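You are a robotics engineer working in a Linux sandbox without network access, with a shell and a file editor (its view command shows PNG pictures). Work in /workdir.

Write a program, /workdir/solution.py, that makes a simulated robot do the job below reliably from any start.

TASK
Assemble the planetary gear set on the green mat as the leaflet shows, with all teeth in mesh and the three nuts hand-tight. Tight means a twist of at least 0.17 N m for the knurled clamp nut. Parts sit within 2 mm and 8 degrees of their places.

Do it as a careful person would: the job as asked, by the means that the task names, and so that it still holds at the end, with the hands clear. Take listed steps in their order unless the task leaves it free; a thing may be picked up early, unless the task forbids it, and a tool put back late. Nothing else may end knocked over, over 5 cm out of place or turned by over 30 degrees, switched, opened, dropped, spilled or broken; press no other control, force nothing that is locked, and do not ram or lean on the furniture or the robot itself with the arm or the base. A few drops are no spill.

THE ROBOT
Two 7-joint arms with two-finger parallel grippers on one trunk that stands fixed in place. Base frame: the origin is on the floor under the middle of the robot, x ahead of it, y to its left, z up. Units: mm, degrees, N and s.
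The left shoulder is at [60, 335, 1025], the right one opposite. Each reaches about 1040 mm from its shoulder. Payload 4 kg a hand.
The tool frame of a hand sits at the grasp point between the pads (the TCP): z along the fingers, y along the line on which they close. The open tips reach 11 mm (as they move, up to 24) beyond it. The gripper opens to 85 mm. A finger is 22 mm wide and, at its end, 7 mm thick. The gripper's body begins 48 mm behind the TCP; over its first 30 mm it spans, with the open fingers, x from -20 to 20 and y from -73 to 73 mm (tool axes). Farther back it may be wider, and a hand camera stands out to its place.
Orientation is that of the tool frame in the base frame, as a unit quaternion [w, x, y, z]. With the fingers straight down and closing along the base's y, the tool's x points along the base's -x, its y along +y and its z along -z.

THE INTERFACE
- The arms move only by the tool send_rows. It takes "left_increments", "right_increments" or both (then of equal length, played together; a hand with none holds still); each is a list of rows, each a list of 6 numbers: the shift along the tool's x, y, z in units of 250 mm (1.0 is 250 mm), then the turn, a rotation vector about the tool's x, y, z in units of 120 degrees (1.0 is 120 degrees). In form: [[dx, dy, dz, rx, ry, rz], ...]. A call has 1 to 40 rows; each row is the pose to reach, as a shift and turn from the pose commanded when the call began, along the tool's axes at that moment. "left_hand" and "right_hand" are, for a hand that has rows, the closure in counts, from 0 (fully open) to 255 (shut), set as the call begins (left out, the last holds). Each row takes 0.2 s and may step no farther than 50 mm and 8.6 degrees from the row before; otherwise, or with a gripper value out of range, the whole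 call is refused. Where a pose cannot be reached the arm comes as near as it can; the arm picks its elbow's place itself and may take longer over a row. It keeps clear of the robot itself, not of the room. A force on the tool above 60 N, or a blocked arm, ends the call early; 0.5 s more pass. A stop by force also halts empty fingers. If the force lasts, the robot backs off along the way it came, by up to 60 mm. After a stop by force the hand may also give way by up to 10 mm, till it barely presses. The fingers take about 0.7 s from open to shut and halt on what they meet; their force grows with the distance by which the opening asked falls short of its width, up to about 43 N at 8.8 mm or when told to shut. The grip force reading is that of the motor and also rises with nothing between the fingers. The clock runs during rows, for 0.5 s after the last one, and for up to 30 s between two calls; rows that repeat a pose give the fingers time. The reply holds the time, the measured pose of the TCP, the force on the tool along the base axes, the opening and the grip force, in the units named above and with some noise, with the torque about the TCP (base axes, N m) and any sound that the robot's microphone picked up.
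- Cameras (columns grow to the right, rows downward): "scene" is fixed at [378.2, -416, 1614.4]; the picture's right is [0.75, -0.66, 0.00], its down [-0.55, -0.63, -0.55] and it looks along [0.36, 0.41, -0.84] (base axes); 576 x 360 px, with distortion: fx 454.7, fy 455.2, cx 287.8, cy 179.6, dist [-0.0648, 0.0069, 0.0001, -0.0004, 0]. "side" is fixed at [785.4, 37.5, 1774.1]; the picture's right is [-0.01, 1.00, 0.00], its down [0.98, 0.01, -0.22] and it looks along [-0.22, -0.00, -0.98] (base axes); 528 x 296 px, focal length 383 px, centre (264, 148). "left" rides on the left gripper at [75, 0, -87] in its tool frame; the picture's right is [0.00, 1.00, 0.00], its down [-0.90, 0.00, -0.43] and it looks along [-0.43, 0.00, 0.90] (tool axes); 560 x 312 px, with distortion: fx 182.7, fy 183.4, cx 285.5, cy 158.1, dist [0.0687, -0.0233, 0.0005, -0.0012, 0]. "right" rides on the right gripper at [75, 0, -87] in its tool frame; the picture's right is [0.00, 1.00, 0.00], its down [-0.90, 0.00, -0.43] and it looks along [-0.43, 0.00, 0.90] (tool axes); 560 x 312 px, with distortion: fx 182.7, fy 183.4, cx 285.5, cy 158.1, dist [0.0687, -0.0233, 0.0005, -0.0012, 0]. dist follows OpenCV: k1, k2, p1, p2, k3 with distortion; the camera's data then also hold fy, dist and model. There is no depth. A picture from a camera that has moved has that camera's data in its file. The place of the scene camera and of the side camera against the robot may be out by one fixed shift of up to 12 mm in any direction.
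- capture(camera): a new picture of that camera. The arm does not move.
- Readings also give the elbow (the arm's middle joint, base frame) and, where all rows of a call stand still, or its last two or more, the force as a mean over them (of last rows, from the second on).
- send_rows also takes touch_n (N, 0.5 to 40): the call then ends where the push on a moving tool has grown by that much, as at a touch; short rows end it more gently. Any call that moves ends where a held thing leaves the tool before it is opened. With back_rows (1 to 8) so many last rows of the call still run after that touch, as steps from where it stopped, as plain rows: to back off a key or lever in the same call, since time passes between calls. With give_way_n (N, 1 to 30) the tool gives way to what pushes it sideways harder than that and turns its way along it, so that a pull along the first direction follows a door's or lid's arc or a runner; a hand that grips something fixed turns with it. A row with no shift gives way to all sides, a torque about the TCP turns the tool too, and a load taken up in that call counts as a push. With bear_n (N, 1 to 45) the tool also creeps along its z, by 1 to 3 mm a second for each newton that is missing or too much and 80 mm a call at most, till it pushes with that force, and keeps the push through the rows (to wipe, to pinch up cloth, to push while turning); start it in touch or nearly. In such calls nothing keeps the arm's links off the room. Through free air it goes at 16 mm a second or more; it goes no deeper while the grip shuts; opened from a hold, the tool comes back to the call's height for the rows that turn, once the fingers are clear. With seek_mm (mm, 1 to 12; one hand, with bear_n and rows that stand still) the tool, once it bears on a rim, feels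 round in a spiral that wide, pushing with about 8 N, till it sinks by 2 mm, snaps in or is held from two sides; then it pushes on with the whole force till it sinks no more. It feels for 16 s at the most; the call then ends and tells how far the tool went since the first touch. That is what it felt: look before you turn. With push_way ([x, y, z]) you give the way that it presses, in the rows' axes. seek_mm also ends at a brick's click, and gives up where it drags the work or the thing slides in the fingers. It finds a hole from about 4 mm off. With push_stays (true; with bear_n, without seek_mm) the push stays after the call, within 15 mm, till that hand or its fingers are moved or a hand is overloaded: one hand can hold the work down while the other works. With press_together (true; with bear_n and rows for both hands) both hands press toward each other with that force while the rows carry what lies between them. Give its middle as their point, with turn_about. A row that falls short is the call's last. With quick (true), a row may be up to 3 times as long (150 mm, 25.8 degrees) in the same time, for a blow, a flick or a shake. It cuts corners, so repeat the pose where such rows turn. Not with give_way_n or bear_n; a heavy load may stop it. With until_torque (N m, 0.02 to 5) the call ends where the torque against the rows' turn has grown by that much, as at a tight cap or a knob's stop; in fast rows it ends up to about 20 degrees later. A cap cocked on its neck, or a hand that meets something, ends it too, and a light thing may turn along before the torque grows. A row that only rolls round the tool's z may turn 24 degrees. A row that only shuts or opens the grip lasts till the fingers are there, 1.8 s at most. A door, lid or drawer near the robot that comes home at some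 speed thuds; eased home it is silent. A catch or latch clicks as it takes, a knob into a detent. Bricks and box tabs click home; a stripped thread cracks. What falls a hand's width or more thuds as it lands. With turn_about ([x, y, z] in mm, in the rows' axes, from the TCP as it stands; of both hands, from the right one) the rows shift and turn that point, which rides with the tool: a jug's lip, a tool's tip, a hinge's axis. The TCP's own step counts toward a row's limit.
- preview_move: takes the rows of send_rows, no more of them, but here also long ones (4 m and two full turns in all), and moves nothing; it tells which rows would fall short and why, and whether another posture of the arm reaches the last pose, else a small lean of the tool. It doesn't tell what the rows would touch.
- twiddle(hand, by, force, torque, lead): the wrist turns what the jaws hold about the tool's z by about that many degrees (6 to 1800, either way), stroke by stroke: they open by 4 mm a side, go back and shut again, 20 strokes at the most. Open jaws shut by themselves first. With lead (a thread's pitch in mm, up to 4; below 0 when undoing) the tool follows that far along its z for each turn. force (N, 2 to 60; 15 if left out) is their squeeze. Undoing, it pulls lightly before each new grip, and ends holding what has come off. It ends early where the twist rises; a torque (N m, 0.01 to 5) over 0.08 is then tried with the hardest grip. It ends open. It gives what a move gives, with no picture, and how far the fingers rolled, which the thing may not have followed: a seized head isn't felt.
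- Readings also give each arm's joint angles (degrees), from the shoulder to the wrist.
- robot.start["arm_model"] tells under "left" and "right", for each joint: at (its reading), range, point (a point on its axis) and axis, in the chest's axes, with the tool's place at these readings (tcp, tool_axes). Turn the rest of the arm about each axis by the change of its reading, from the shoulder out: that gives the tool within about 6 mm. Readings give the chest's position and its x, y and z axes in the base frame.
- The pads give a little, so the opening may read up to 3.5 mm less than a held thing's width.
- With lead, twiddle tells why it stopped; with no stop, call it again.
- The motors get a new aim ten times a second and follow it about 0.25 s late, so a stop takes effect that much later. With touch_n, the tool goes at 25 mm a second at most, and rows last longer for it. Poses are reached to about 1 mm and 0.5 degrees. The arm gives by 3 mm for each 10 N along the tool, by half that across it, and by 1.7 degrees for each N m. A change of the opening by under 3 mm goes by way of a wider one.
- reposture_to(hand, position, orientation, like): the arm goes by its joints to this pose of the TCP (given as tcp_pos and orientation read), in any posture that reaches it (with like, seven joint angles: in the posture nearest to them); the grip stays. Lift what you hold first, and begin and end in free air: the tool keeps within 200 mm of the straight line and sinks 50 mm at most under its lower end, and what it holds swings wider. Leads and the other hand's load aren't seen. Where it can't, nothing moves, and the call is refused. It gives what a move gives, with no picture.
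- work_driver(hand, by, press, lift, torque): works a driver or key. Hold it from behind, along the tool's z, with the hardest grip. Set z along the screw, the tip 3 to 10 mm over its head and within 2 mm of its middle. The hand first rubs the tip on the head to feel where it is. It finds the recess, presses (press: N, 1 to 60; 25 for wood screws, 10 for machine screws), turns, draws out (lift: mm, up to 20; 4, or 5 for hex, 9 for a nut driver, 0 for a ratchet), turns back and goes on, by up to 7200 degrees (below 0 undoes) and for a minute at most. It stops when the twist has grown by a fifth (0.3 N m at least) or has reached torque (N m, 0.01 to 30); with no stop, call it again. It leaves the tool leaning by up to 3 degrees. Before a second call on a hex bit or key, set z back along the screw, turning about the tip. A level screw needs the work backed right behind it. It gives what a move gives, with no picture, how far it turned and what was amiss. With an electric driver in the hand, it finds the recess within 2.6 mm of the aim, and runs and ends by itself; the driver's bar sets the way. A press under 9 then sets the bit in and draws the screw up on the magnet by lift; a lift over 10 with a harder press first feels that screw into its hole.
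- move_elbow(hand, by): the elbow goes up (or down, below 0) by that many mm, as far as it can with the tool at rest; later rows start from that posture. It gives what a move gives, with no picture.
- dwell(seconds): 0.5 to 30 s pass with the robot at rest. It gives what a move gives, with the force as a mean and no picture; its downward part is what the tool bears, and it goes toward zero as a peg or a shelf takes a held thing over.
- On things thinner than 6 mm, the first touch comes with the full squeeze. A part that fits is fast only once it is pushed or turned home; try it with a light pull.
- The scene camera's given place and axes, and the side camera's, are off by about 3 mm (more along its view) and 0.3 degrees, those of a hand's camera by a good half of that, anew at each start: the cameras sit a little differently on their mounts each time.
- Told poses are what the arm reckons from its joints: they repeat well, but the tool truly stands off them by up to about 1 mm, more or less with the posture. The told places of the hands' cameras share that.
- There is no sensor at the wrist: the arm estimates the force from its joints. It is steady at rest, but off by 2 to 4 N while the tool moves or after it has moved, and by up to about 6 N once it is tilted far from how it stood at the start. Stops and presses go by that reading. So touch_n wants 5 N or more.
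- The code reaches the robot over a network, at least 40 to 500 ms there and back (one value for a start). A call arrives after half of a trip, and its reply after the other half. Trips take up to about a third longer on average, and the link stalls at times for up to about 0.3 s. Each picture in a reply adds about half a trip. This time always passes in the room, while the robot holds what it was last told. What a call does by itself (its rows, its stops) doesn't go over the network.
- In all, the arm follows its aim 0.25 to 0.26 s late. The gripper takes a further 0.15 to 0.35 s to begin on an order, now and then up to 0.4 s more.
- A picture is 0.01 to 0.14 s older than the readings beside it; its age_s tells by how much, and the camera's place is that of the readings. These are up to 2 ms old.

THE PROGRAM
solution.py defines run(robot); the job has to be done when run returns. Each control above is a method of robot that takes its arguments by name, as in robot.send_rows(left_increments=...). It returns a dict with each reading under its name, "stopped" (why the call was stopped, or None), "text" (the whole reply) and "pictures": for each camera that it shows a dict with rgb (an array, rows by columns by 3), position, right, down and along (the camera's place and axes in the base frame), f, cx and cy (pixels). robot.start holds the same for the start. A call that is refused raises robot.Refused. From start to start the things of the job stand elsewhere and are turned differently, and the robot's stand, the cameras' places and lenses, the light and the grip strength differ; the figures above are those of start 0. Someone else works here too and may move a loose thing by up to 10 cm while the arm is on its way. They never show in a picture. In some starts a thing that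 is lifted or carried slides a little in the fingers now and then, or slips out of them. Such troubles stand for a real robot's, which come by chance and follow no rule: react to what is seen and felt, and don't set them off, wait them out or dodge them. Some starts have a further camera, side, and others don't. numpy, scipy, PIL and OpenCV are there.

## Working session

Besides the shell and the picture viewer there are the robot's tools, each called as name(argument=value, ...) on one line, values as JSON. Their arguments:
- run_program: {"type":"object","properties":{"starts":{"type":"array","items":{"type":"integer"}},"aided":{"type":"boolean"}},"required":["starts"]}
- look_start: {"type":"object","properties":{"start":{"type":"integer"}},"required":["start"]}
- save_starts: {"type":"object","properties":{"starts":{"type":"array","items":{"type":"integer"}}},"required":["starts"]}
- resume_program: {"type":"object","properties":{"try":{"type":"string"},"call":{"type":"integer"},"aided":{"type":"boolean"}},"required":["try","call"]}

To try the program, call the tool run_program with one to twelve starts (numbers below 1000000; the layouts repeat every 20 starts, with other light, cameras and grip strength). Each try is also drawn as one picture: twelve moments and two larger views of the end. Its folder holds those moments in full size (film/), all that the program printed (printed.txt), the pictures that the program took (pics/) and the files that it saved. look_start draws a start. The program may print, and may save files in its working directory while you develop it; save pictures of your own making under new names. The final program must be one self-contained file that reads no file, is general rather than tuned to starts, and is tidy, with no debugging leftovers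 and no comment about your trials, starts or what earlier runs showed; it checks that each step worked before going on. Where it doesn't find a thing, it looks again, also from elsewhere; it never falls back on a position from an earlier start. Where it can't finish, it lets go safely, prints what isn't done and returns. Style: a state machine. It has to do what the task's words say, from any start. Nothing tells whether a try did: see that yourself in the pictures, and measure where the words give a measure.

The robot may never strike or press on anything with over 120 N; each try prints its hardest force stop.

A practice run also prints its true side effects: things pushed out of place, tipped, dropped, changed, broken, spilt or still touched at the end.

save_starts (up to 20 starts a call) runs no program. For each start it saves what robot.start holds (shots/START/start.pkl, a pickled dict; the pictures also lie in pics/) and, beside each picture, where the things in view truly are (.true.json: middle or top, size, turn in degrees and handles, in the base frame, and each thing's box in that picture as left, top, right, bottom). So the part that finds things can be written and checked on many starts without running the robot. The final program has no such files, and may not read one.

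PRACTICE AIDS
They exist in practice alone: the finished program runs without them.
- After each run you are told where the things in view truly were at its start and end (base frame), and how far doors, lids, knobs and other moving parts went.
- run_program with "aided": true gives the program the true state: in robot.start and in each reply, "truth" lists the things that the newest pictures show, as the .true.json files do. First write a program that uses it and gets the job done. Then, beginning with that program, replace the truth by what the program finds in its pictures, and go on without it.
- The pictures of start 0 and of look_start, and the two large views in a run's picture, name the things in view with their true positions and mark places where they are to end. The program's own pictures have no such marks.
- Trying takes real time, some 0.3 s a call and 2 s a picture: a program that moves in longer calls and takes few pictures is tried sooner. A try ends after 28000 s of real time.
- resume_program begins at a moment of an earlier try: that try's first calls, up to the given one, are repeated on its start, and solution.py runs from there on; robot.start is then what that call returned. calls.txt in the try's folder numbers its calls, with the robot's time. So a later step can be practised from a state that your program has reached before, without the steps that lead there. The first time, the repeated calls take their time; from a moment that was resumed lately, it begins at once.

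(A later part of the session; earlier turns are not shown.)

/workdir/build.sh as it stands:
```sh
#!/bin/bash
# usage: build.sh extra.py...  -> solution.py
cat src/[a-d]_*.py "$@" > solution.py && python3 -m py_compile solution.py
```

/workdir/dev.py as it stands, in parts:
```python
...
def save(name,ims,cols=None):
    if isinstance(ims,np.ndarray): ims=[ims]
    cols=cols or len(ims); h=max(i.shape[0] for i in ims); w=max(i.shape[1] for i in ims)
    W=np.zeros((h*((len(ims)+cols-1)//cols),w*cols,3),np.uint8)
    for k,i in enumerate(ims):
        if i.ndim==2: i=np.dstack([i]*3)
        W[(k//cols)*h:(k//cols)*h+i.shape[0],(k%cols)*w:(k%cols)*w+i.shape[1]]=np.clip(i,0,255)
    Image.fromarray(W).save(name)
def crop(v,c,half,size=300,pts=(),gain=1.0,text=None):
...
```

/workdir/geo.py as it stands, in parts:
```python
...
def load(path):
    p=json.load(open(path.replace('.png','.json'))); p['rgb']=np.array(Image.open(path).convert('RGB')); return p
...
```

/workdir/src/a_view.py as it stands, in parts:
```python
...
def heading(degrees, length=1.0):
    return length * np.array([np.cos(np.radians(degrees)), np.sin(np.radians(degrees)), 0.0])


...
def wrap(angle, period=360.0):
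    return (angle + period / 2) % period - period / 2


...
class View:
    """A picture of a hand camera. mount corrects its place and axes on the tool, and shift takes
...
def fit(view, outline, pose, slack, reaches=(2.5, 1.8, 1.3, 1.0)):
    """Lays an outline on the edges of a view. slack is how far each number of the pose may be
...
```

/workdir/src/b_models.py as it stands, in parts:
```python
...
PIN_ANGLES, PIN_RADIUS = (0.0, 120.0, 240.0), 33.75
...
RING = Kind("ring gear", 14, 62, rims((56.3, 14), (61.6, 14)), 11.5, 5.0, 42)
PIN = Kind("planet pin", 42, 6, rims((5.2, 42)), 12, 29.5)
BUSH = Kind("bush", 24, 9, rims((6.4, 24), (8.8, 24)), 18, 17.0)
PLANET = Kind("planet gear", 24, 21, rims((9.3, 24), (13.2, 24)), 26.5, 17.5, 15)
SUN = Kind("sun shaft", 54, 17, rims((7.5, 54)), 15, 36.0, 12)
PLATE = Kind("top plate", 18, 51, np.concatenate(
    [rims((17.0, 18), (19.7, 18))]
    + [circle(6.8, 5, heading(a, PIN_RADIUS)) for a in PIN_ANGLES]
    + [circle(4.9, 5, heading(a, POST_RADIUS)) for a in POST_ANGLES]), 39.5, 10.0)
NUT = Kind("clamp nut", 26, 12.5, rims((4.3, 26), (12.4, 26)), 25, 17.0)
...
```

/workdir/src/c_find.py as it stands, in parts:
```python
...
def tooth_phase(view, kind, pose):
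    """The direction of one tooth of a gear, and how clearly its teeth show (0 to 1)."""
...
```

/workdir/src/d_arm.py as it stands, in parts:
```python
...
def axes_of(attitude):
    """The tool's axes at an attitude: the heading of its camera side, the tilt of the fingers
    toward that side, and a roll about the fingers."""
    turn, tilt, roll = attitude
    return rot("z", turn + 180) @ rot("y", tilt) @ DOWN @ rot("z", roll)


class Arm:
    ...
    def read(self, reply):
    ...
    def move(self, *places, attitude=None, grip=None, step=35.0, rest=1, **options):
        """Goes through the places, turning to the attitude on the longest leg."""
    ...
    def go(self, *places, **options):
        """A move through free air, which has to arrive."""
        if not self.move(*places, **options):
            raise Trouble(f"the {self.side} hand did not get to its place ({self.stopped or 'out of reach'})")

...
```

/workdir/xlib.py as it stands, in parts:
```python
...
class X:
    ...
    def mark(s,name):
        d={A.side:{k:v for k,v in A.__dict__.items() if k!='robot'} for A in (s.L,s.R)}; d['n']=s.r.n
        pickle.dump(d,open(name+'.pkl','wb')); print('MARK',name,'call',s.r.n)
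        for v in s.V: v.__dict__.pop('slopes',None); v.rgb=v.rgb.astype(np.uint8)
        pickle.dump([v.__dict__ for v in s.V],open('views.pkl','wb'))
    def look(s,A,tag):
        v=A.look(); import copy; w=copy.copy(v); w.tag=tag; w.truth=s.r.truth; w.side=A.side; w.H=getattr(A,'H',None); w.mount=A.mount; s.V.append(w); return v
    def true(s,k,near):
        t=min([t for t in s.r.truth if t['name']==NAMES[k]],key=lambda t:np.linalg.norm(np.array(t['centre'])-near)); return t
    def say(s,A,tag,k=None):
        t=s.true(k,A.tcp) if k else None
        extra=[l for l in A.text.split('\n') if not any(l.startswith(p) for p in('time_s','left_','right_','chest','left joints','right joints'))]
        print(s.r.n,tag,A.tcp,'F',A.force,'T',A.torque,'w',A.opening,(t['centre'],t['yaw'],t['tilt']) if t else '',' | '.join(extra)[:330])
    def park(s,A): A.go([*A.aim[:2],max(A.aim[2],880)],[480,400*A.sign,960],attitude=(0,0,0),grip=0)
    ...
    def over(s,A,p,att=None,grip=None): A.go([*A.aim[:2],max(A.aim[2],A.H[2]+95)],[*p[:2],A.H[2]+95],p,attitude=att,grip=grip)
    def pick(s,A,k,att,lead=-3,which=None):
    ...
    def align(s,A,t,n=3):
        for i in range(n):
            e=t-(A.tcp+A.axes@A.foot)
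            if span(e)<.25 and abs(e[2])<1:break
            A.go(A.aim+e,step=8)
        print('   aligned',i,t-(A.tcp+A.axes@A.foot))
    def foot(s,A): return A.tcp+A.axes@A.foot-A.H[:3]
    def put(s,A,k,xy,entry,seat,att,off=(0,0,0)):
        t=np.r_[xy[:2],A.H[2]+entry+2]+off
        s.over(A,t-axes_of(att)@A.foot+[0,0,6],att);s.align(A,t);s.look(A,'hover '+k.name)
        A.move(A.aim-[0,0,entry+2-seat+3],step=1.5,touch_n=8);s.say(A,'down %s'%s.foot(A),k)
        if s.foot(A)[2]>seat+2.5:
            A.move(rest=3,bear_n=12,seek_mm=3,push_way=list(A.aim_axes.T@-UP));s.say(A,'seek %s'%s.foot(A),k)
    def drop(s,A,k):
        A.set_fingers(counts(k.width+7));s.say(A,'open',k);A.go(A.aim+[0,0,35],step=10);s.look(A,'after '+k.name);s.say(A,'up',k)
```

View /workdir/v/a.png

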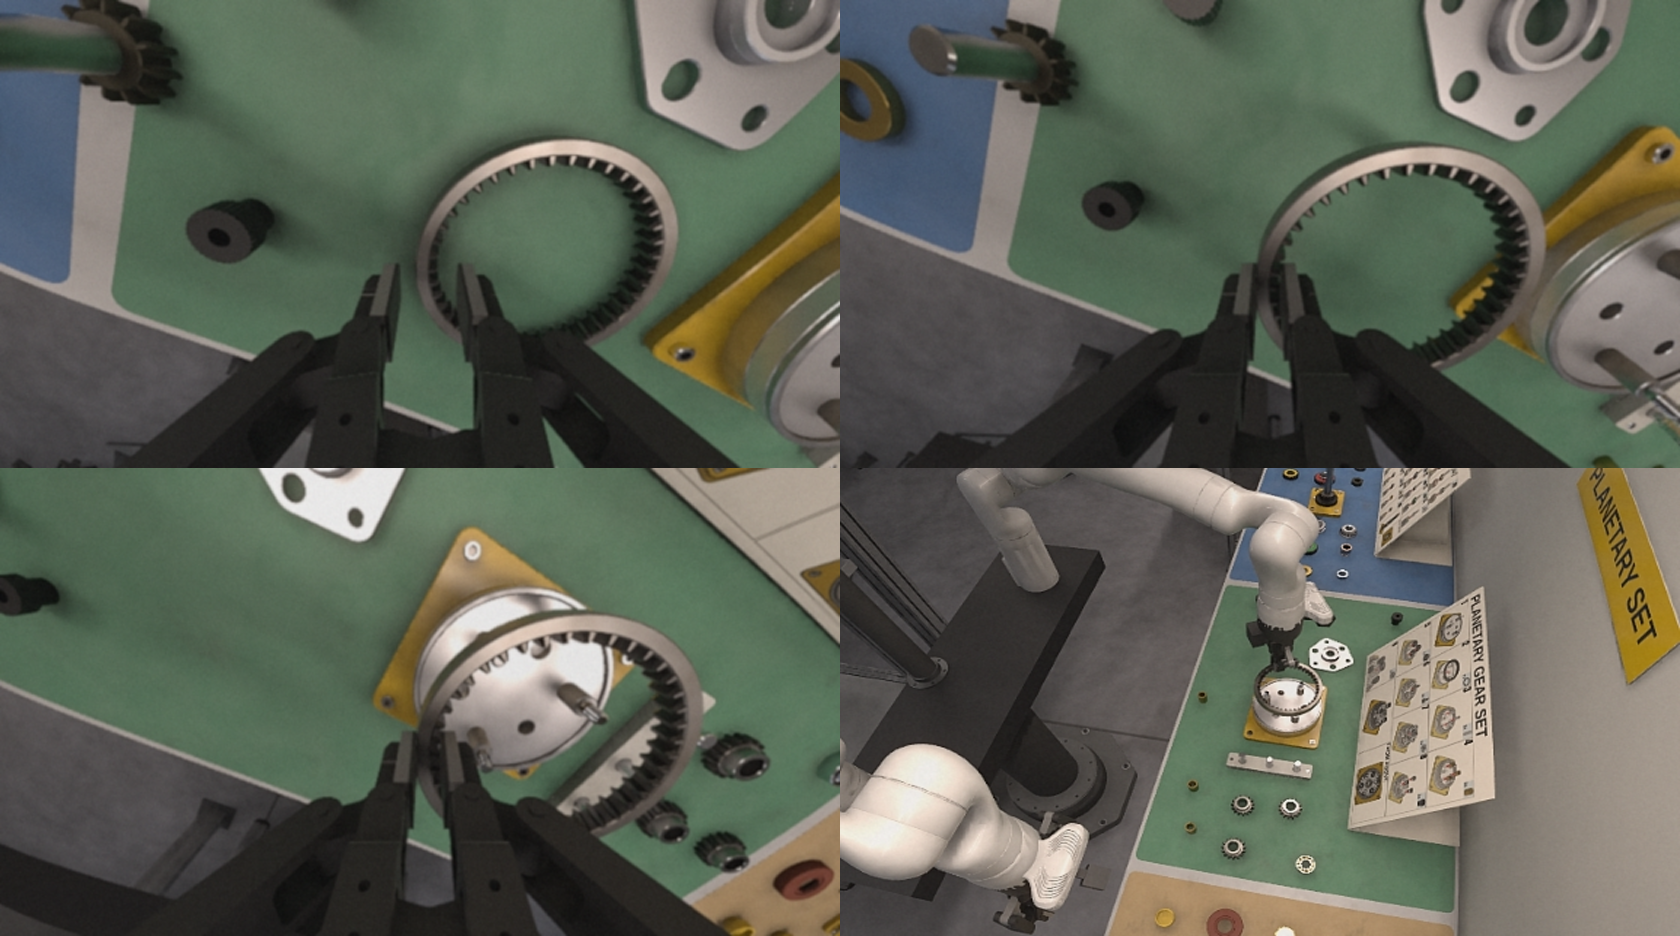

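```bash
cd /workdir && cat > x1.py <<'EOF'
def run(robot):
    x=X(robot,'/workdir/runs/010_start2/over.pkl');L,R=x.L,x.R
    A=L;k=RING;att=(30,0,0)
    v=x.look(A,'t');e=np.r_[v.tcp+v.tool@A.foot,0,0,0]
    p,q=fit(v,k.outline,e,[3,3,3,0,3,3]);print('in hand',p-e,q)
    p,q=fit(v,k.outline,e,[3,3,0,0,3,3]);print('in hand',p-e,q)
    A.foot=A.axes.T@(p[:3]-A.tcp)
    A.go(A.H[:3]+[0,0,12]-A.axes@A.foot,step=10);x.align(A,A.H[:3]+[0,0,9]);x.say(A,'hover',k);x.look(A,'hover ring')
    A.move(A.aim-[0,0,13],step=1.5,touch_n=8);x.say(A,'down %s'%x.foot(A),k)
    if x.foot(A)[2]>2:
        A.move(rest=3,bear_n=12,seek_mm=3);x.say(A,'seek %s'%x.foot(A),k)
    x.drop(A,k)
    x.over(A,A.H[:3]+[-30,0,80],(0,22,0),0);v=x.look(A,'ring in');x.say(A,'in',k)
    p,q=fit(v,k.outline,np.r_[A.H[:3],0,0,0],[3,3,3,0,3,3]);print('ring in',p[:3]-A.H[:3],p[4:],q,tooth_phase(v,k,p))
    x.park(L);x.mark('ringin')
    A=R;att=(0,22,0)
    for k,entry,seat in ((PIN,0,-12),(BUSH,30,0)):
        for a in PIN_ANGLES:
            x.pick(A,k,att);x.put(A,k,A.H[:3]+heading(a,PIN_RADIUS),entry,seat,att);x.drop(A,k)
        x.mark(k.name.split()[-1])
EOF
./build.sh xlib.py x1.py
```

```text
(no output)
```

resume_program(try="010_start2", call=36, aided=true)

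```text
start 2: the program ran to its end; ended at 284 s after 108 calls; force stops 0; side effects: none; picture: runs/011_start2/film.png
truly, at the start (base frame, mm): toothed ring gear middle [620.0, 225.0, 737.0], turned -128.0 degrees; planet pin middle [645.0, -95.0, 755.0], turned 137.0 degrees; bronze planet bush middle [568.0, -163.0, 742.0], turned -124.0 degrees; planet gear middle [663.0, -185.0, 742.0], turned 66.0 degrees; planet pin middle [695.0, -95.0, 755.0], turned -13.0 degrees; bronze planet bush middle [586.0, -247.0, 742.0], turned 106.0 degrees; planet gear middle [665.0, -270.0, 742.0], turned -7.0 degrees; planet pin middle [745.0, -95.0, 755.0], turned 85.0 degrees; bronze planet bush middle [535.0, 42.0, 742.0], turned -139.0 degrees; planet gear middle [747.0, -176.0, 742.0], turned 125.0 degrees; sun gear shaft middle [640.0, 401.0, 757.0], turned 35.0 degrees; carrier top plate middle [770.0, 211.0, 739.0], turned -163.0 degrees; sun shaft bearing middle [789.0, -278.0, 736.0], turned 179.0 degrees; knurled clamp nut middle [597.0, 346.0, 743.0], turned 10.0 degrees; knurled clamp nut middle [704.0, 345.0, 743.0], turned -23.0 degrees; knurled clamp nut middle [904.0, 341.0, 743.0], turned 1.0 degrees
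truly, at the end (base frame, mm): toothed ring gear middle [705.0, 40.0, 771.0], turned -129.0 degrees; planet pin middle [739.0, 40.0, 775.0], turned 146.0 degrees; bronze planet bush middle [739.0, 40.0, 776.0], turned -125.0 degrees; planet gear middle [663.0, -185.0, 742.0], turned 66.0 degrees; planet pin middle [689.0, 69.0, 775.0], turned -13.0 degrees; bronze planet bush middle [689.0, 69.0, 776.0], turned 105.0 degrees; planet gear middle [665.0, -270.0, 742.0], turned -7.0 degrees; planet pin middle [688.0, 10.0, 775.0], turned 83.0 degrees; bronze planet bush middle [688.0, 10.0, 776.0], turned -138.0 degrees; planet gear middle [747.0, -176.0, 742.0], turned 125.0 degrees; sun gear shaft middle [640.0, 401.0, 757.0], turned 35.0 degrees; carrier top plate middle [770.0, 211.0, 739.0], turned -163.0 degrees; sun shaft bearing middle [789.0, -278.0, 736.0], turned 179.0 degrees; knurled clamp nut middle [597.0, 346.0, 743.0], turned 10.0 degrees; knurled clamp nut middle [704.0, 345.0, 743.0], turned -23.0 degrees; knurled clamp nut middle [904.0, 341.0, 743.0], turned 1.0 degrees
 [-0.11 -0.17  0.04] w 12.0 ([688.0, 11.0, 775.0], 84.0, 1) 
94 open [682.   10.1 807. ] F [-0.2 -0.1  1.6] T [ 0.12 -0.14  0.12] w 19.2 ([688.0, 11.0, 775.0], 84.0, 0) 
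96 up [682.    9.6 838.7] F [-0.9  0.8  0.3] T [-0.07 -0.17 -0.15] w 19.2 ([688.0, 11.0, 775.0], 84.0, 0) 
MARK pin call 96
seen bush [ 567.82 -163.68  729.89    0.  ] 0.9620253164556962
101 grip [ 561.1 -164.1  770.6] F [-1.7  1.6  1.4] T [-0.18 -0.28 -0.11] w 18.1 ([568.0, -164.0, 742.0], -125.0, 1) 
102 lift [ 561.5 -164.4  811.2] F [-0.8  0.2 -0.2] T [-0.08 -0.23 -0.02] w 18.1 ([569.0, -164.0, 783.0], -125.0, 1) 
   in hand [-0.13 -0.14  0.  ] 0.569620253164557 
   aligned 2 [-0.12 -0.03  0.56]
109 down [33.85  0.21 -1.15] [731.8  39.6 804.4] F [-2.  1.  5.] T [-0.16 -0.03  0.06] w 18.1 ([739.0, 40.0, 776.0], -125.0, 1) 
110 open [732.1  39.6 801.8] F [-0.8  1.   1.1] T [-0.15 -0.07 -0.03] w 25.6 ([739.0, 40.0, 776.0], -125.0, 0) 
112 up [732.4  39.4 837.2] F [-1.6  0.1  1. ] T [ 0.04 -0.2  -0.22] w 25.6 ([739.0, 40.0, 776.0], -125.0, 0) 
seen bush [ 585.05 -247.87  729.89    0.  ] 0.9873417721518988
117 grip [ 579.3 -248.2  770.2] F [-0.2 -0.4  1.7] T [ 0.01  0.09 -0.01] w 17.6 ([586.0, -248.0, 742.0], 105.0, 1) 
118 lift [ 578.7 -248.2  810.2] F [-0.9  1.4 -0.4] T [-0.13 -0.25 -0.27] w 17.6 ([585.0, -248.0, 782.0], 105.0, 1) 
   in hand [-0.28 -0.32  0.  ] 0.5822784810126582 
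   aligned 2 [-0.53 -0.31 -0.3 ]
125 down [-16.75  29.41  -0.9 ] [682.5  68.8 804.3] F [-2.9 -0.6  4.3] T [ 0.12 -0.24  0.21] w 17.6 ([689.0, 69.0, 776.0], 105.0, 1) 
126 open [682.8  68.8 802.5] F [-0.8  1.2  2. ] T [-0.11 -0.33  0.  ] w 25.6 ([689.0, 69.0, 776.0], 105.0, 0) 
128 up [683.1  68.8 837.8] F [-1.2  1.7  1.3] T [-0.2  -0.23 -0.31] w 25.6 ([689.0, 69.0, 776.0], 105.0, 0) 
seen bush [534.52  41.8  729.89   0.  ] 0.8860759493670886
133 grip [528.5  41.3 770.8] F [-2.6  0.4  2.5] T [ 0.01 -0.47 -0.08] w 17.6 ([535.0, 42.0, 742.0], -138.0, 1) 
134 lift [528.9  41.5 811. ] F [-1.4  1.9  1.4] T [-0.14 -0.29 -0.16] w 17.6 ([535.0, 42.0, 782.0], -138.0, 1) 
   in hand [-0.48 -0.4   0.  ] 0.620253164556962 
   aligned 2 [ 0.   -0.44 -0.5 ]
141 down [-17.18 -29.28  -1.  ] [681.8  10.1 804.8] F [-2.1  0.1  3.6] T [ 0.16 -0.18  0.05] w 17.6 ([688.0, 10.0, 776.0], -138.0, 1) 
142 open [681.8   9.8 803.7] F [-2.1 -0.2  1.3] T [ 0.09 -0.41  0.  ] w 25.6 ([688.0, 10.0, 776.0], -138.0, 0) 
144 up [682.   10.3 838.4] F [-1.2  1.3  0.9] T [ 0.01 -0.26 -0.2 ] w 25.6 ([688.0, 10.0, 776.0], -138.0, 0) 
MARK bush call 144
```

```bash
cd /workdir && ls runs | tail -3 && head -36 runs/011_start2/printed.txt | cut -c1-330
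```

```text
009_start2
010_start2
011_start2
in hand [-0.59 -0.52 -1.18  0.    0.81 -0.43] 0.5125
in hand [-0.78  0.2   0.    0.    1.13 -1.03] 0.4875
   aligned 2 [-0.38 -0.04 -0.1 ]
41 hover [677.9  87.8 803.3] F [-0.8  0.2 -2.8] T [0.15 0.13 0.03] w 11.2 ([705.0, 40.0, 780.0], -129.0, 1) 
43 down [ 0.05 -0.35 -0.33] [677.5  87.6 793.5] F [-1.   1.2  2.3] T [ 0.1   0.28 -0.02] w 11.2 ([705.0, 39.0, 771.0], -129.0, 0) 
44 open [677.4  87.6 793.6] F [-0.7  1.8 -0.1] T [-0.2   0.01  0.  ] w 18.8 ([705.0, 39.0, 771.0], -129.0, 0) 
46 up [677.5  87.7 825.4] F [ 0.5  0.8 -2.3] T [-0.11  0.28 -0.16] w 18.8 ([705.0, 39.0, 771.0], -129.0, 0) 
48 in [674.3  39.4 844.4] F [0.7 2.3 0.2] T [-0.16  0.43 -0.03] w 85.3 ([705.0, 39.0, 771.0], -129.0, 0) 
ring in [ 0.72 -0.   -2.08] [3.54 0.91] 0.5875 (np.float64(-0.4969181026465061), 0.3545613609062792)
MARK ringin call 49
seen planet pin [644.26 -95.93 733.89   0.  ] 0.5925925925925926
54 grip [637.8 -96.  787.7] F [-1.5  1.9  2. ] T [-0.1  -0.22 -0.06] w 12.0 ([645.0, -95.0, 755.0], 137.0, 1) 
55 lift [638.1 -95.7 826.9] F [-1.   0.7  0.5] T [ 0.03 -0.25 -0.13] w 12.0 ([645.0, -95.0, 794.0], 137.0, 1) 
   in hand [-0.42  0.07  0.  ] 0.5555555555555556 
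   aligned 2 [-0.12  0.36 -0.2 ]
62 down [33.14 -0.46 -4.21] [731.8  39.4 814.5] F [-1.5  1.   0.3] T [-0.09 -0.29 -0.01] w 12.0 ([739.0, 40.0, 782.0], 137.0, 1) stopped in row 10 (right hand): the force on the tool changed by as much as was asked; the commanded pose now lies on the row's line, as far along as the tool got
63 seek [ 33.18   0.44 -12.17] [731.5  40.5 806.5] F [-4.4 -4.3 10.2] T [-0.29 -0.33 -0.17] w 11.6 ([739.0, 41.0, 775.0], 146.0, 1) the right tool went since the first touch: [-0.9, 0.9, -0.8]
64 open [728.5  43.9 797.4] F [-2.1 -1.4 -0.3] T [-0.15 -0.39 -0.08] w 19.2 ([739.0, 41.0, 775.0], 145.0, 0) 
66 up [728.8  44.7 833.2] F [-1.1  0.4  0.5] T [ 0.11 -0.32 -0.05] w 19.6 ([739.0, 40.0, 775.0], 145.0, 0) 
seen planet pin [694.37 -94.49 733.89   0.  ] 0.6666666666666666
71 grip [688.  -94.8 787.5] F [-1.4  1.   0.3] T [-0.04 -0.21 -0.07] w 12.0 ([695.0, -95.0, 755.0], -14.0, 1) 
72 lift [688.  -95.2 827. ] F [-1.2  0.6  0.3] T [-0.04 -0.17 -0.15] w 12.0 ([695.0, -95.0, 795.0], -14.0, 1) 
   in hand [-0.56 -0.14  0.  ] 0.5925925925925926 
   aligned 1 [-0.25  0.02 -0.1 ]
77 down [-16.83  29.61 -11.4 ] [681.8  68.9 807.1] F [-3.   0.4  5.7] T [-0.11 -0.23  0.05] w 12.0 ([689.0, 69.0, 775.0], -14.0, 1) 
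78 open [681.7  68.8 807.1] F [-2.   2.1  1.6] T [-0.16 -0.4  -0.12] w 19.6 ([688.0, 69.0, 775.0], -14.0, 0) 
80 up [681.8  68.  838.8] F [-2.   0.2  0.6] T [ 0.04 -0.35 -0.11] w 19.6 ([688.0, 69.0, 775.0], -14.0, 0) 
seen planet pin [744.4  -95.82 733.89   0.  ] 0.7407407407407407
85 grip [738.4 -95.9 787.2] F [-1.6  1.7  0.2] T [-0.35 -0.24 -0.1 ] w 12.0 ([745.0, -95.0, 755.0], 85.0, 1) 
86 lift [738.4 -96.5 826.9] F [-1.3  1.1  0.1] T [-0.01 -0.22 -0.15] w 12.0 ([745.0, -96.0, 795.0], 85.0, 1) 
   in hand [-0.43 -0.27  0.  ] 0.6296296296296297 
   aligned 2 [-0.29  0.57 -0.51]
93 down [-16.79 -29.3  -11.39] [682.1  10.1 806.8] F [-1.6  0.   5.7] T [-0.11 -0.17  0.04] w 12.0 ([688.0, 11.0, 775.0], 84.0, 1) 
94 open [682.   10.1 807. ] F [-0.2 -0.1  1.6] T [ 0.12 -0.14  0.12] w 19.2 ([688.0, 11.0, 775.0], 84.0, 0) 
96 up [682.    9.6 838.7] F [-0.9  0.8  0.3] T [-0.07 -0.17 -0.15] w 19.2 ([688.0, 11.0, 775.0], 84.0, 0) 
MARK pin call 96
```

```bash
cd /workdir && sed -i 's/circle(6.8, 5, heading/circle(7.0, 6, heading/; s/circle(4.9, 5, heading/circle(4.9, 6, heading/' src/b_models.py && cat > x1.py <<'EOF'
def run(robot):
    x=X(robot,'/workdir/runs/011_start2/bush.pkl');L,R=x.L,x.R
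    A=R;k=RING
    ph=[]
    for att,off in(((0,22,0),[-30,0,80]),((0,22,0),[-40,0,100]),((30,22,0),[-10,0,80])):
        x.over(A,A.H[:3]+off,att,0);v=x.look(A,'ring in')
        p,q=fit(v,k.outline,np.r_[A.H[:2],764,0],[2,2,0,0]);ph.append(tooth_phase(v,k,p));print('ring in',p[:3]-A.H[:3],q,ph[-1])
    delta=wrap(max(ph,key=lambda t:t[1])[0]+180/42,360/42)
    k=PLANET
    for a,h in zip(PIN_ANGLES,(0,20,-20)):
        x.pick(A,k,(0,22,0));hh=h+wrap(a+2.8*delta-A.spin-h,24);print('heading',hh)
        x.put(A,k,A.H[:3]+heading(a,PIN_RADIUS),31,-1,(hh,22,0));x.drop(A,k)
    x.park(R);x.mark('planets')
    A=L;k=SUN
    x.pick(A,k,(0,22,0));hh=wrap(-3.5*delta-A.spin,30);print('heading',hh)
    x.put(A,k,A.H[:3],25,-1,(hh,22,0));x.drop(A,k);x.mark('sun')
    k=PLATE
    y=x.true(k,A.tcp)['yaw']-30;h=wrap(y,120)/2
    x.pick(A,k,(h,22,0));hh=wrap(-A.spin,120);print('heading',h,hh)
    x.put(A,k,A.H[:3],54,25,(hh,22,0));x.drop(A,k)
    x.over(A,A.H[:3]+[-30,0,90],(0,22,0),0);v=x.look(A,'plate on');x.mark('plate')
EOF
./build.sh xlib.py x1.py
```

```text
(no output)
```

resume_program(try="011_start2", call=144, aided=true)

```text
start 2: the program ran to its end; ended at 477 s after 91 calls; force stops 0; side effects: none; picture: runs/012_start2/film.png
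truly, at the start (base frame, mm): toothed ring gear middle [620.0, 225.0, 737.0], turned -128.0 degrees; planet pin middle [645.0, -95.0, 755.0], turned 137.0 degrees; bronze planet bush middle [568.0, -163.0, 742.0], turned -124.0 degrees; planet gear middle [663.0, -185.0, 742.0], turned 66.0 degrees; planet pin middle [695.0, -95.0, 755.0], turned -13.0 degrees; bronze planet bush middle [586.0, -247.0, 742.0], turned 106.0 degrees; planet gear middle [665.0, -270.0, 742.0], turned -7.0 degrees; planet pin middle [745.0, -95.0, 755.0], turned 85.0 degrees; bronze planet bush middle [535.0, 42.0, 742.0], turned -139.0 degrees; planet gear middle [747.0, -176.0, 742.0], turned 125.0 degrees; sun gear shaft middle [640.0, 401.0, 757.0], turned 35.0 degrees; carrier top plate middle [770.0, 211.0, 739.0], turned -163.0 degrees; sun shaft bearing middle [789.0, -278.0, 736.0], turned 179.0 degrees; knurled clamp nut middle [597.0, 346.0, 743.0], turned 10.0 degrees; knurled clamp nut middle [704.0, 345.0, 743.0], turned -23.0 degrees; knurled clamp nut middle [904.0, 341.0, 743.0], turned 1.0 degrees
truly, at the end (base frame, mm): toothed ring gear middle [705.0, 40.0, 771.0], turned -129.0 degrees; planet pin middle [739.0, 40.0, 775.0], turned 145.0 degrees; bronze planet bush middle [739.0, 40.0, 776.0], turned -123.0 degrees; planet gear middle [739.0, 41.0, 776.0], turned 57.0 degrees; planet pin middle [688.0, 69.0, 775.0], turned -9.0 degrees; bronze planet bush middle [688.0, 69.0, 776.0], turned 102.0 degrees; planet gear middle [688.0, 70.0, 776.0], turned 11.0 degrees; planet pin middle [688.0, 10.0, 775.0], turned 87.0 degrees; bronze planet bush middle [688.0, 10.0, 776.0], turned -132.0 degrees; planet gear middle [688.0, 10.0, 776.0], turned 108.0 degrees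; sun gear shaft middle [705.0, 40.0, 791.0], turned 48.0 degrees; carrier top plate middle [706.0, 42.0, 798.0], turned 150.0 degrees; sun shaft bearing middle [789.0, -278.0, 736.0], turned 179.0 degrees; knurled clamp nut middle [597.0, 346.0, 743.0], turned 10.0 degrees; knurled clamp nut middle [704.0, 345.0, 743.0], turned -23.0 degrees; knurled clamp nut middle [904.0, 341.0, 743.0], turned 1.0 degrees
 ([689.0, 11.0, 776.0], 107.0, 0) 
196 open [682.9  13.7 803.6] F [-1.4  2.   5. ] T [-0.02 -0.2   0.02] w 34.0 ([689.0, 11.0, 776.0], 107.0, 0) 
198 up [682.6  12.3 836.6] F [-1.5  0.6  0.9] T [-0.01 -0.32 -0.26] w 34.0 ([689.0, 11.0, 776.0], 107.0, 0) 
MARK planets call 199
seen sun shaft [639.34 400.94 729.46   5.01] 0.5641025641025641
204 grip [633.5 400.8 789.9] F [ 0.4  0.8 -0.1] T [0.2  0.22 0.1 ] w 14.8 ([640.0, 401.0, 757.0], 35.0, 0) 
205 lift [632.7 400.4 830. ] F [ 0.8  1.1 -2.2] T [ 0.09  0.34 -0.04] w 14.8 ([640.0, 401.0, 797.0], 35.0, 0) 
   in hand [ 0.38 -0.39  0.  ] 0.4358974358974359 2.1437207688546778
heading 11.433612537228115
   aligned 2 [-0.5  -0.39  0.21]
212 down [0.6  0.19 2.29] [699.4  38.4 827.2] F [ 0.   0.4 -0.5] T [0.13 0.19 0.1 ] w 14.8 ([706.0, 40.0, 791.0], 46.0, 0) stopped in row 22 (left hand): the force on the tool changed by as much as was asked; the commanded pose now lies on the row's line, as far along as the tool got
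213 seek [-0.52  2.12  2.01] [698.   40.5 826.9] F [-2.  -1.2  7. ] T [0.02 0.22 0.05] w 14.8 ([705.0, 42.0, 791.0], 48.0, 0) the left tool went since the first touch: [-1.3, 2.2, -0.1]
214 open [698.4  43.7 820.4] F [ 0.   2.4 -0.2] T [-0.09  0.29  0.02] w 22.0 ([705.0, 42.0, 791.0], 48.0, 0) 
216 up [697.8  43.8 855.5] F [ 0.5  1.8 -1.4] T [-0.04  0.23  0.07] w 22.0 ([705.0, 42.0, 791.0], 48.0, 0) 
MARK sun call 216
seen top plate [770.35 207.63 729.46  46.97] 0.68
221 grip [765.6 205.5 761.3] F [-0.6  0.9 -0.9] T [0.15 0.15 0.08] w 39.6 ([770.0, 211.0, 739.0], -163.0, 0) 
222 lift [764.9 205.1 801.4] F [-0.1  1.8 -2.4] T [-0.09  0.17 -0.06] w 39.6 ([770.0, 211.0, 779.0], -163.0, 0) 
   in hand [ 0.11 -0.14  0.  ] 0.49333333333333335 
heading 23.5 -23.469006546973894
   aligned 2 [-0.37  0.3   0.01]
229 down [ 0.35 -0.15 38.4 ] [699.9  41.2 834.7] F [-0.3  0.5 -1.5] T [0.28 0.41 0.29] w 39.6 ([707.0, 42.0, 812.0], 150.0, 0) stopped in row 16 (left hand): the force on the tool changed by as much as was asked; the commanded pose now lies on the row's line, as far along as the tool got
230 seek [ 0.65  1.13 23.48] [699.3  42.9 819.6] F [-0.1  0.2  4.9] T [-0.03  0.28  0.21] w 39.6 ([707.0, 43.0, 798.0], 150.0, 0) the left tool went since the first touch: [-0.9, 1.1, -0.5]
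231 open [698.5  45.7 818.6] F [-0.7  1.6  6.2] T [0.25 0.25 0.07] w 46.8 ([706.0, 42.0, 798.0], 150.0, 0) 
233 up [697.2  45.2 848.2] F [-0.7  1.5 -1.1] T [0.08 0.09 0.05] w 46.8 ([706.0, 42.0, 798.0], 150.0, 0) 
MARK plate call 235
```

```bash
cd /workdir && head -22 runs/012_start2/printed.txt | cut -c1-300
```

```text
ring in [-0.08  0.13 -0.89] 0.575 (np.float64(-0.27964258245297224), 0.5193466987512517)
ring in [ 0.08  0.1  -0.89] 0.6208333333333333 (np.float64(-0.41289422766109996), 0.6601571457424694)
ring in [ 0.09 -0.4  -0.89] 0.4875 (np.float64(-0.2883948080616989), 0.5807193830335252)
seen planet gear [ 662.77 -185.16  729.89   -5.49] 0.5299145299145299
155 grip [ 656.7 -185.4  770.9] F [-2.3 -0.1 -0.4] T [ 0.1  -0.35 -0.07] w 26.7 ([663.0, -185.0, 742.0], 66.0, 0) 
156 lift [ 657.1 -185.9  811. ] F [-1.   1.4 -0.5] T [-0.22 -0.16 -0.16] w 26.7 ([664.0, -185.0, 782.0], 66.0, 0) 
   in hand [-0.36 -0.19  0.  ] 0.49572649572649574 -0.28682605139364803
heading -7.66122711500125
   aligned 2 [-0.01  0.74 -0.6 ]
163 down [33.64 -0.25 -0.79] [732.5  40.  805.1] F [-2.   0.5  3.8] T [ 0.02 -0.22  0.01] w 26.7 ([739.0, 40.0, 776.0], 59.0, 0) 
164 open [732.4  41.3 803.2] F [-1.3  3.6  2.5] T [-0.01 -0.43 -0.07] w 33.6 ([739.0, 41.0, 776.0], 58.0, 0) 
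166 up [732.2  39.8 837.8] F [-0.9  0.1  0.5] T [ 0.06 -0.19 -0.24] w 34.0 ([739.0, 41.0, 776.0], 58.0, 0) 
seen planet gear [ 664.5  -269.77  729.89   -7.01] 0.48717948717948717
171 grip [ 658.2 -269.5  770.4] F [-2.1  0.2  0.9] T [-0.04 -0.24 -0.15] w 26.7 ([665.0, -269.0, 742.0], -7.0, 0) 
172 lift [ 658.2 -269.5  810.4] F [-1.   1.4 -0.3] T [-0.15 -0.16 -0.1 ] w 26.7 ([665.0, -269.0, 782.0], -7.0, 0) 
   in hand [-0.51 -0.09  0.  ] 0.5470085470085471 -0.31048339735607833
heading 17.857069971445355
   aligned 2 [-0.56  0.53 -0.52]
179 down [-16.92  29.53  -0.87] [682.   67.  804.5] F [-2.1 -1.   5.6] T [-0.01 -0.06  0.1 ] w 26.7 ([689.0, 70.0, 776.0], 11.0, 0) 
180 open [682.   66.9 804.5] F [-0.5 -0.2  1.9] T [ 0.11 -0.15  0.07] w 34.0 ([689.0, 70.0, 776.0], 11.0, 0) 
182 up [682.7  66.5 836.9] F [-1.2  1.9  0.9] T [-0.16 -0.21 -0.26] w 34.0 ([689.0, 70.0, 776.0], 11.0, 0) 
seen planet gear [ 746.29 -176.75  729.89    4.8 ] 0.5299145299145299
```

```bash
cd /workdir && cat >> dev.py <<'EOF'
def views(run):
    out=[]
    for d in pickle.load(open(f'/workdir/runs/{run}/views.pkl','rb')):
        v=View.__new__(View); v.__dict__.update(d); v.rgb=v.rgb.astype(np.float32)
        sm=cv2.GaussianBlur(v.rgb,(0,0),0.6); v.slopes=[cv2.Scharr(sm,-1,*w,scale=1/32) for w in((1,0),(0,1))]; out.append(v)
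    return out
EOF
python3 - <<'EOF'
from dev import *
V=views('012_start2');print([(i,v.tag) for i,v in enumerate(V)])
ims=[crop(v,(285,160),130,420,text=v.tag,gain=1.2) for v in V if v.tag.startswith(('hover','after','plate on','held sun'))]
save('v/a.png',ims,4)
EOF
```

```text
[(0, 'ring in'), (1, 'ring in'), (2, 'ring in'), (3, 'pre planet gear'), (4, 'held planet gear'), (5, 'hover planet gear'), (6, 'after planet gear'), (7, 'pre planet gear'), (8, 'held planet gear'), (9, 'hover planet gear'), (10, 'after planet gear'), (11, 'pre planet gear'), (12, 'held planet gear'), (13, 'hover planet gear'), (14, 'after planet gear'), (15, 'pre sun shaft'), (16, 'held sun shaft'), (17, 'hover sun shaft'), (18, 'after sun shaft'), (19, 'pre top plate'), (20, 'held top plate'), (21, 'hover top plate'), (22, 'after top plate'), (23, 'plate on')]
```

View /workdir/v/a.png

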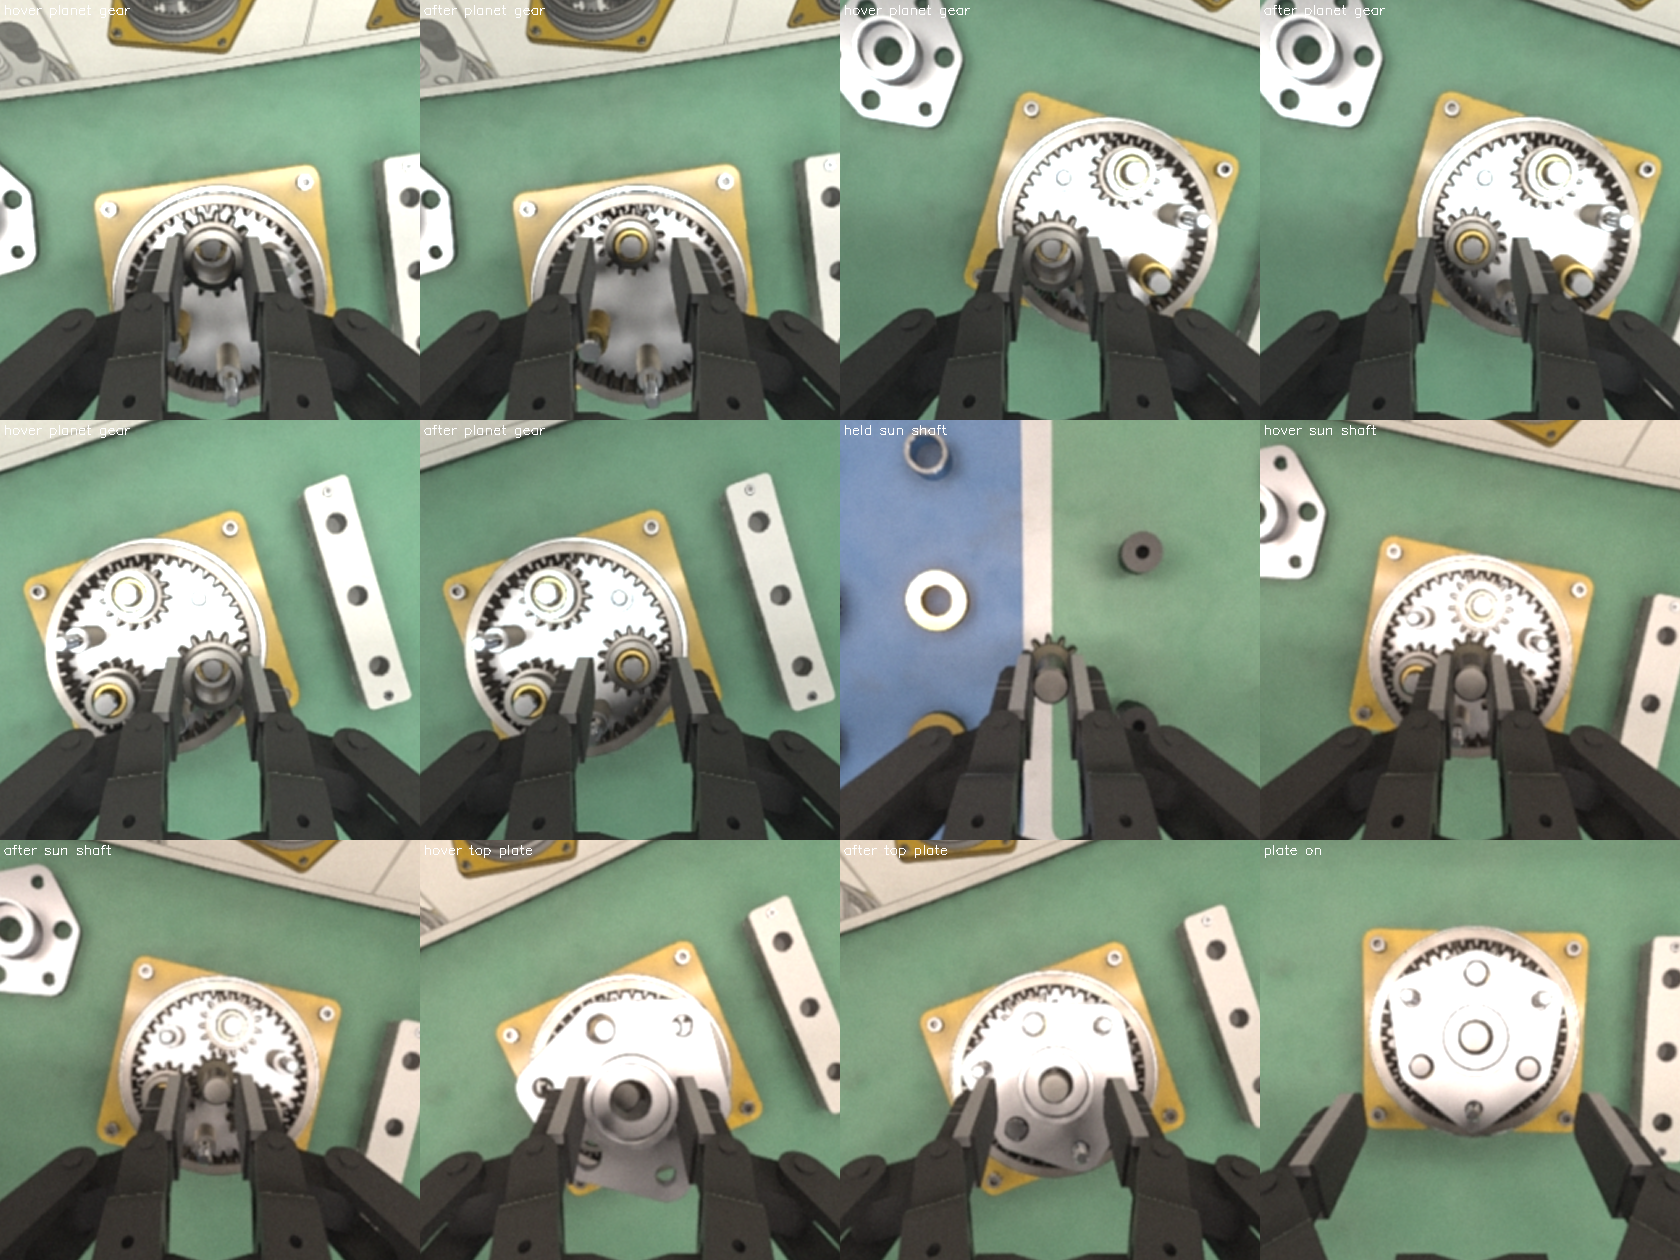

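```bash
cd /workdir && cat > x1.py <<'EOF'
def run(robot):
    x=X(robot,'/workdir/runs/012_start2/plate.pkl');L,R=x.L,x.R
    A=L;k=NUT;att=(0,0,0)
    x.pick(A,k,att,0)
    t=A.H[:3]+heading(180,40)+[0,0,44]
    x.over(A,t-axes_of(att)@A.foot+[0,0,6],att);x.align(A,t);x.look(A,'hover nut')
    A.move(A.aim-[0,0,14],step=1,touch_n=6);x.say(A,'down %s'%x.foot(A),k);x.mark('nutdown')
    for i in range(8):
        A.read(x.r.twiddle(hand='left',by=360,force=15,torque=0.25,lead=1.25));x.say(A,'tw %s'%x.foot(A),k)
        if A.stopped: break
    x.mark('nut1')
EOF
./build.sh xlib.py x1.py
```

```text
(no output)
```

resume_program(try="012_start2", call=235, aided=true)

```text
start 2: the program ran to its end; ended at 514 s after 15 calls; force stops 0; side effects: none; picture: runs/013_start2/film.png
truly, at the start (base frame, mm): toothed ring gear middle [620.0, 225.0, 737.0], turned -128.0 degrees; planet pin middle [645.0, -95.0, 755.0], turned 137.0 degrees; bronze planet bush middle [568.0, -163.0, 742.0], turned -124.0 degrees; planet gear middle [663.0, -185.0, 742.0], turned 66.0 degrees; planet pin middle [695.0, -95.0, 755.0], turned -13.0 degrees; bronze planet bush middle [586.0, -247.0, 742.0], turned 106.0 degrees; planet gear middle [665.0, -270.0, 742.0], turned -7.0 degrees; planet pin middle [745.0, -95.0, 755.0], turned 85.0 degrees; bronze planet bush middle [535.0, 42.0, 742.0], turned -139.0 degrees; planet gear middle [747.0, -176.0, 742.0], turned 125.0 degrees; sun gear shaft middle [640.0, 401.0, 757.0], turned 35.0 degrees; carrier top plate middle [770.0, 211.0, 739.0], turned -163.0 degrees; sun shaft bearing middle [789.0, -278.0, 736.0], turned 179.0 degrees; knurled clamp nut middle [597.0, 346.0, 743.0], turned 10.0 degrees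; knurled clamp nut middle [704.0, 345.0, 743.0], turned -23.0 degrees; knurled clamp nut middle [904.0, 341.0, 743.0], turned 1.0 degrees
truly, at the end (base frame, mm): toothed ring gear middle [704.0, 39.0, 771.0], turned -130.0 degrees; planet pin middle [739.0, 40.0, 775.0], turned 145.0 degrees; bronze planet bush middle [739.0, 41.0, 776.0], turned -128.0 degrees; planet gear middle [739.0, 41.0, 776.0], turned 52.0 degrees; planet pin middle [689.0, 69.0, 775.0], turned -9.0 degrees; planet gear middle [689.0, 70.0, 776.0], turned 14.0 degrees; planet gear middle [686.0, 10.0, 776.0], turned 108.0 degrees; sun gear shaft middle [699.0, 27.0, 792.0], turned 17.0 degrees; carrier top plate middle [707.0, 46.0, 809.0], turned 152.0 degrees; sun shaft bearing middle [789.0, -278.0, 736.0], turned 179.0 degrees; knurled clamp nut middle [605.0, 87.0, 743.0], turned -44.0 degrees; knurled clamp nut middle [704.0, 345.0, 743.0], turned -23.0 degrees; knurled clamp nut middle [904.0, 341.0, 743.0], turned 1.0 degrees; yellow port plug middle [585.0, -410.0, 738.0], turned -90.0 degrees; yellow port plug middle [595.0, -500.0, 738.0], turned -90.0 degrees; planetary gear leaflet middle [946.0, 12.0, 863.0], turned -90.0 degrees
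seen clamp nut [596.17 345.37 729.46   0.  ] 0.8255813953488372
240 grip [596.3 346.5 771.9] F [-0.5  0.3 -1.3] T [0.21 0.01 0.03] w 24.4 ([597.0, 345.0, 743.0], 11.0, 0) 
241 lift [598.2 348.3 811.7] F [ 0.   0.8 -1.7] T [ 0.    0.17 -0.06] w 24.4 ([599.0, 347.0, 783.0], 11.0, 0) 
   in hand [-0.21  1.39  0.  ] 0.7325581395348837 
   aligned 2 [-0.68 -0.29 -3.2 ]
248 down [-38.17   0.71  46.5 ] [665.9  42.9 853.3] F [-0.3  0.8 -0.9] T [0.12 0.09 0.02] w 24.4 ([666.0, 41.0, 825.0], 11.0, 6) stopped in row 7 (left hand): the force on the tool changed by as much as was asked; the commanded pose now lies on the row's line, as far along as the tool got
MARK nutdown call 248
249 tw [-40.46   1.58  45.32] [667.4  43.4 852. ] F [ 0.6 -0.2  0.1] T [0.14 0.25 0.07] w 36.8 ([605.0, 87.0, 743.0], -44.0, 179) heard: thud | fingers rolled: 360.0 | strokes: 3
250 tw [-40.46   1.58  45.32] [667.4  43.4 852. ] F [0.6 0.5 0.1] T [0.03 0.26 0.06] w 0.0 ([605.0, 87.0, 743.0], -44.0, 180) fingers rolled: 0.0 | strokes: 0 | stopped: the jaws are shut, and hold nothing
MARK nut1 call 250
```

View /workdir/runs/013_start2/film.png

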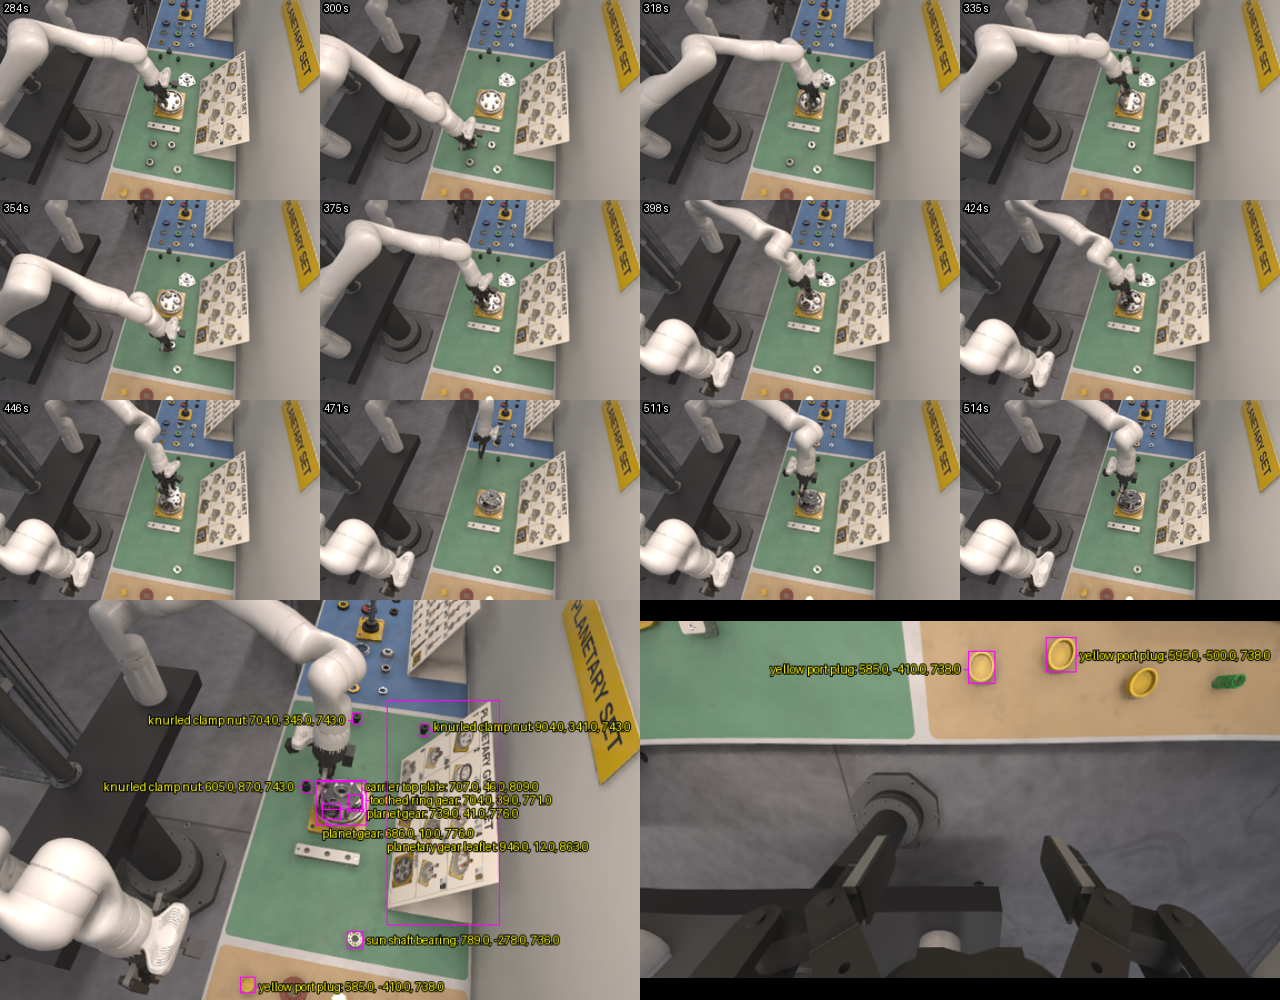

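```bash
cd /workdir && python3 - <<'EOF'
from dev import *
V=views('013_start2');print([(i,v.tag) for i,v in enumerate(V)])
for t in V[0].truth: print(t['name'],t['centre'],t['yaw'],t['tilt'])
ims=[cv2.resize(v.rgb,(840,468),interpolation=cv2.INTER_CUBIC) for v in V]
save('v/a.png',ims,2)
EOF
```

```text
[(0, 'pre clamp nut'), (1, 'held clamp nut'), (2, 'hover nut')]
toothed ring gear [705.0, 39.0, 771.0] -130.0 0
planet pin [739.0, 40.0, 775.0] 145.0 0
bronze planet bush [739.0, 41.0, 776.0] -128.0 0
planet gear [739.0, 41.0, 776.0] 52.0 0
planet pin [688.0, 70.0, 775.0] -8.0 0
bronze planet bush [688.0, 70.0, 776.0] 104.0 0
planet gear [689.0, 70.0, 776.0] 14.0 0
planet pin [687.0, 10.0, 775.0] 86.0 6
bronze planet bush [687.0, 10.0, 777.0] -132.0 3
planet gear [687.0, 10.0, 776.0] 108.0 0
sun gear shaft [700.0, 28.0, 792.0] 16.0 56
carrier top plate [709.0, 44.0, 810.0] 151.0 16
sun shaft bearing [789.0, -278.0, 736.0] 179.0 0
knurled clamp nut [597.0, 346.0, 743.0] 10.0 0
knurled clamp nut [704.0, 345.0, 743.0] -23.0 0
knurled clamp nut [904.0, 341.0, 743.0] 1.0 0
```

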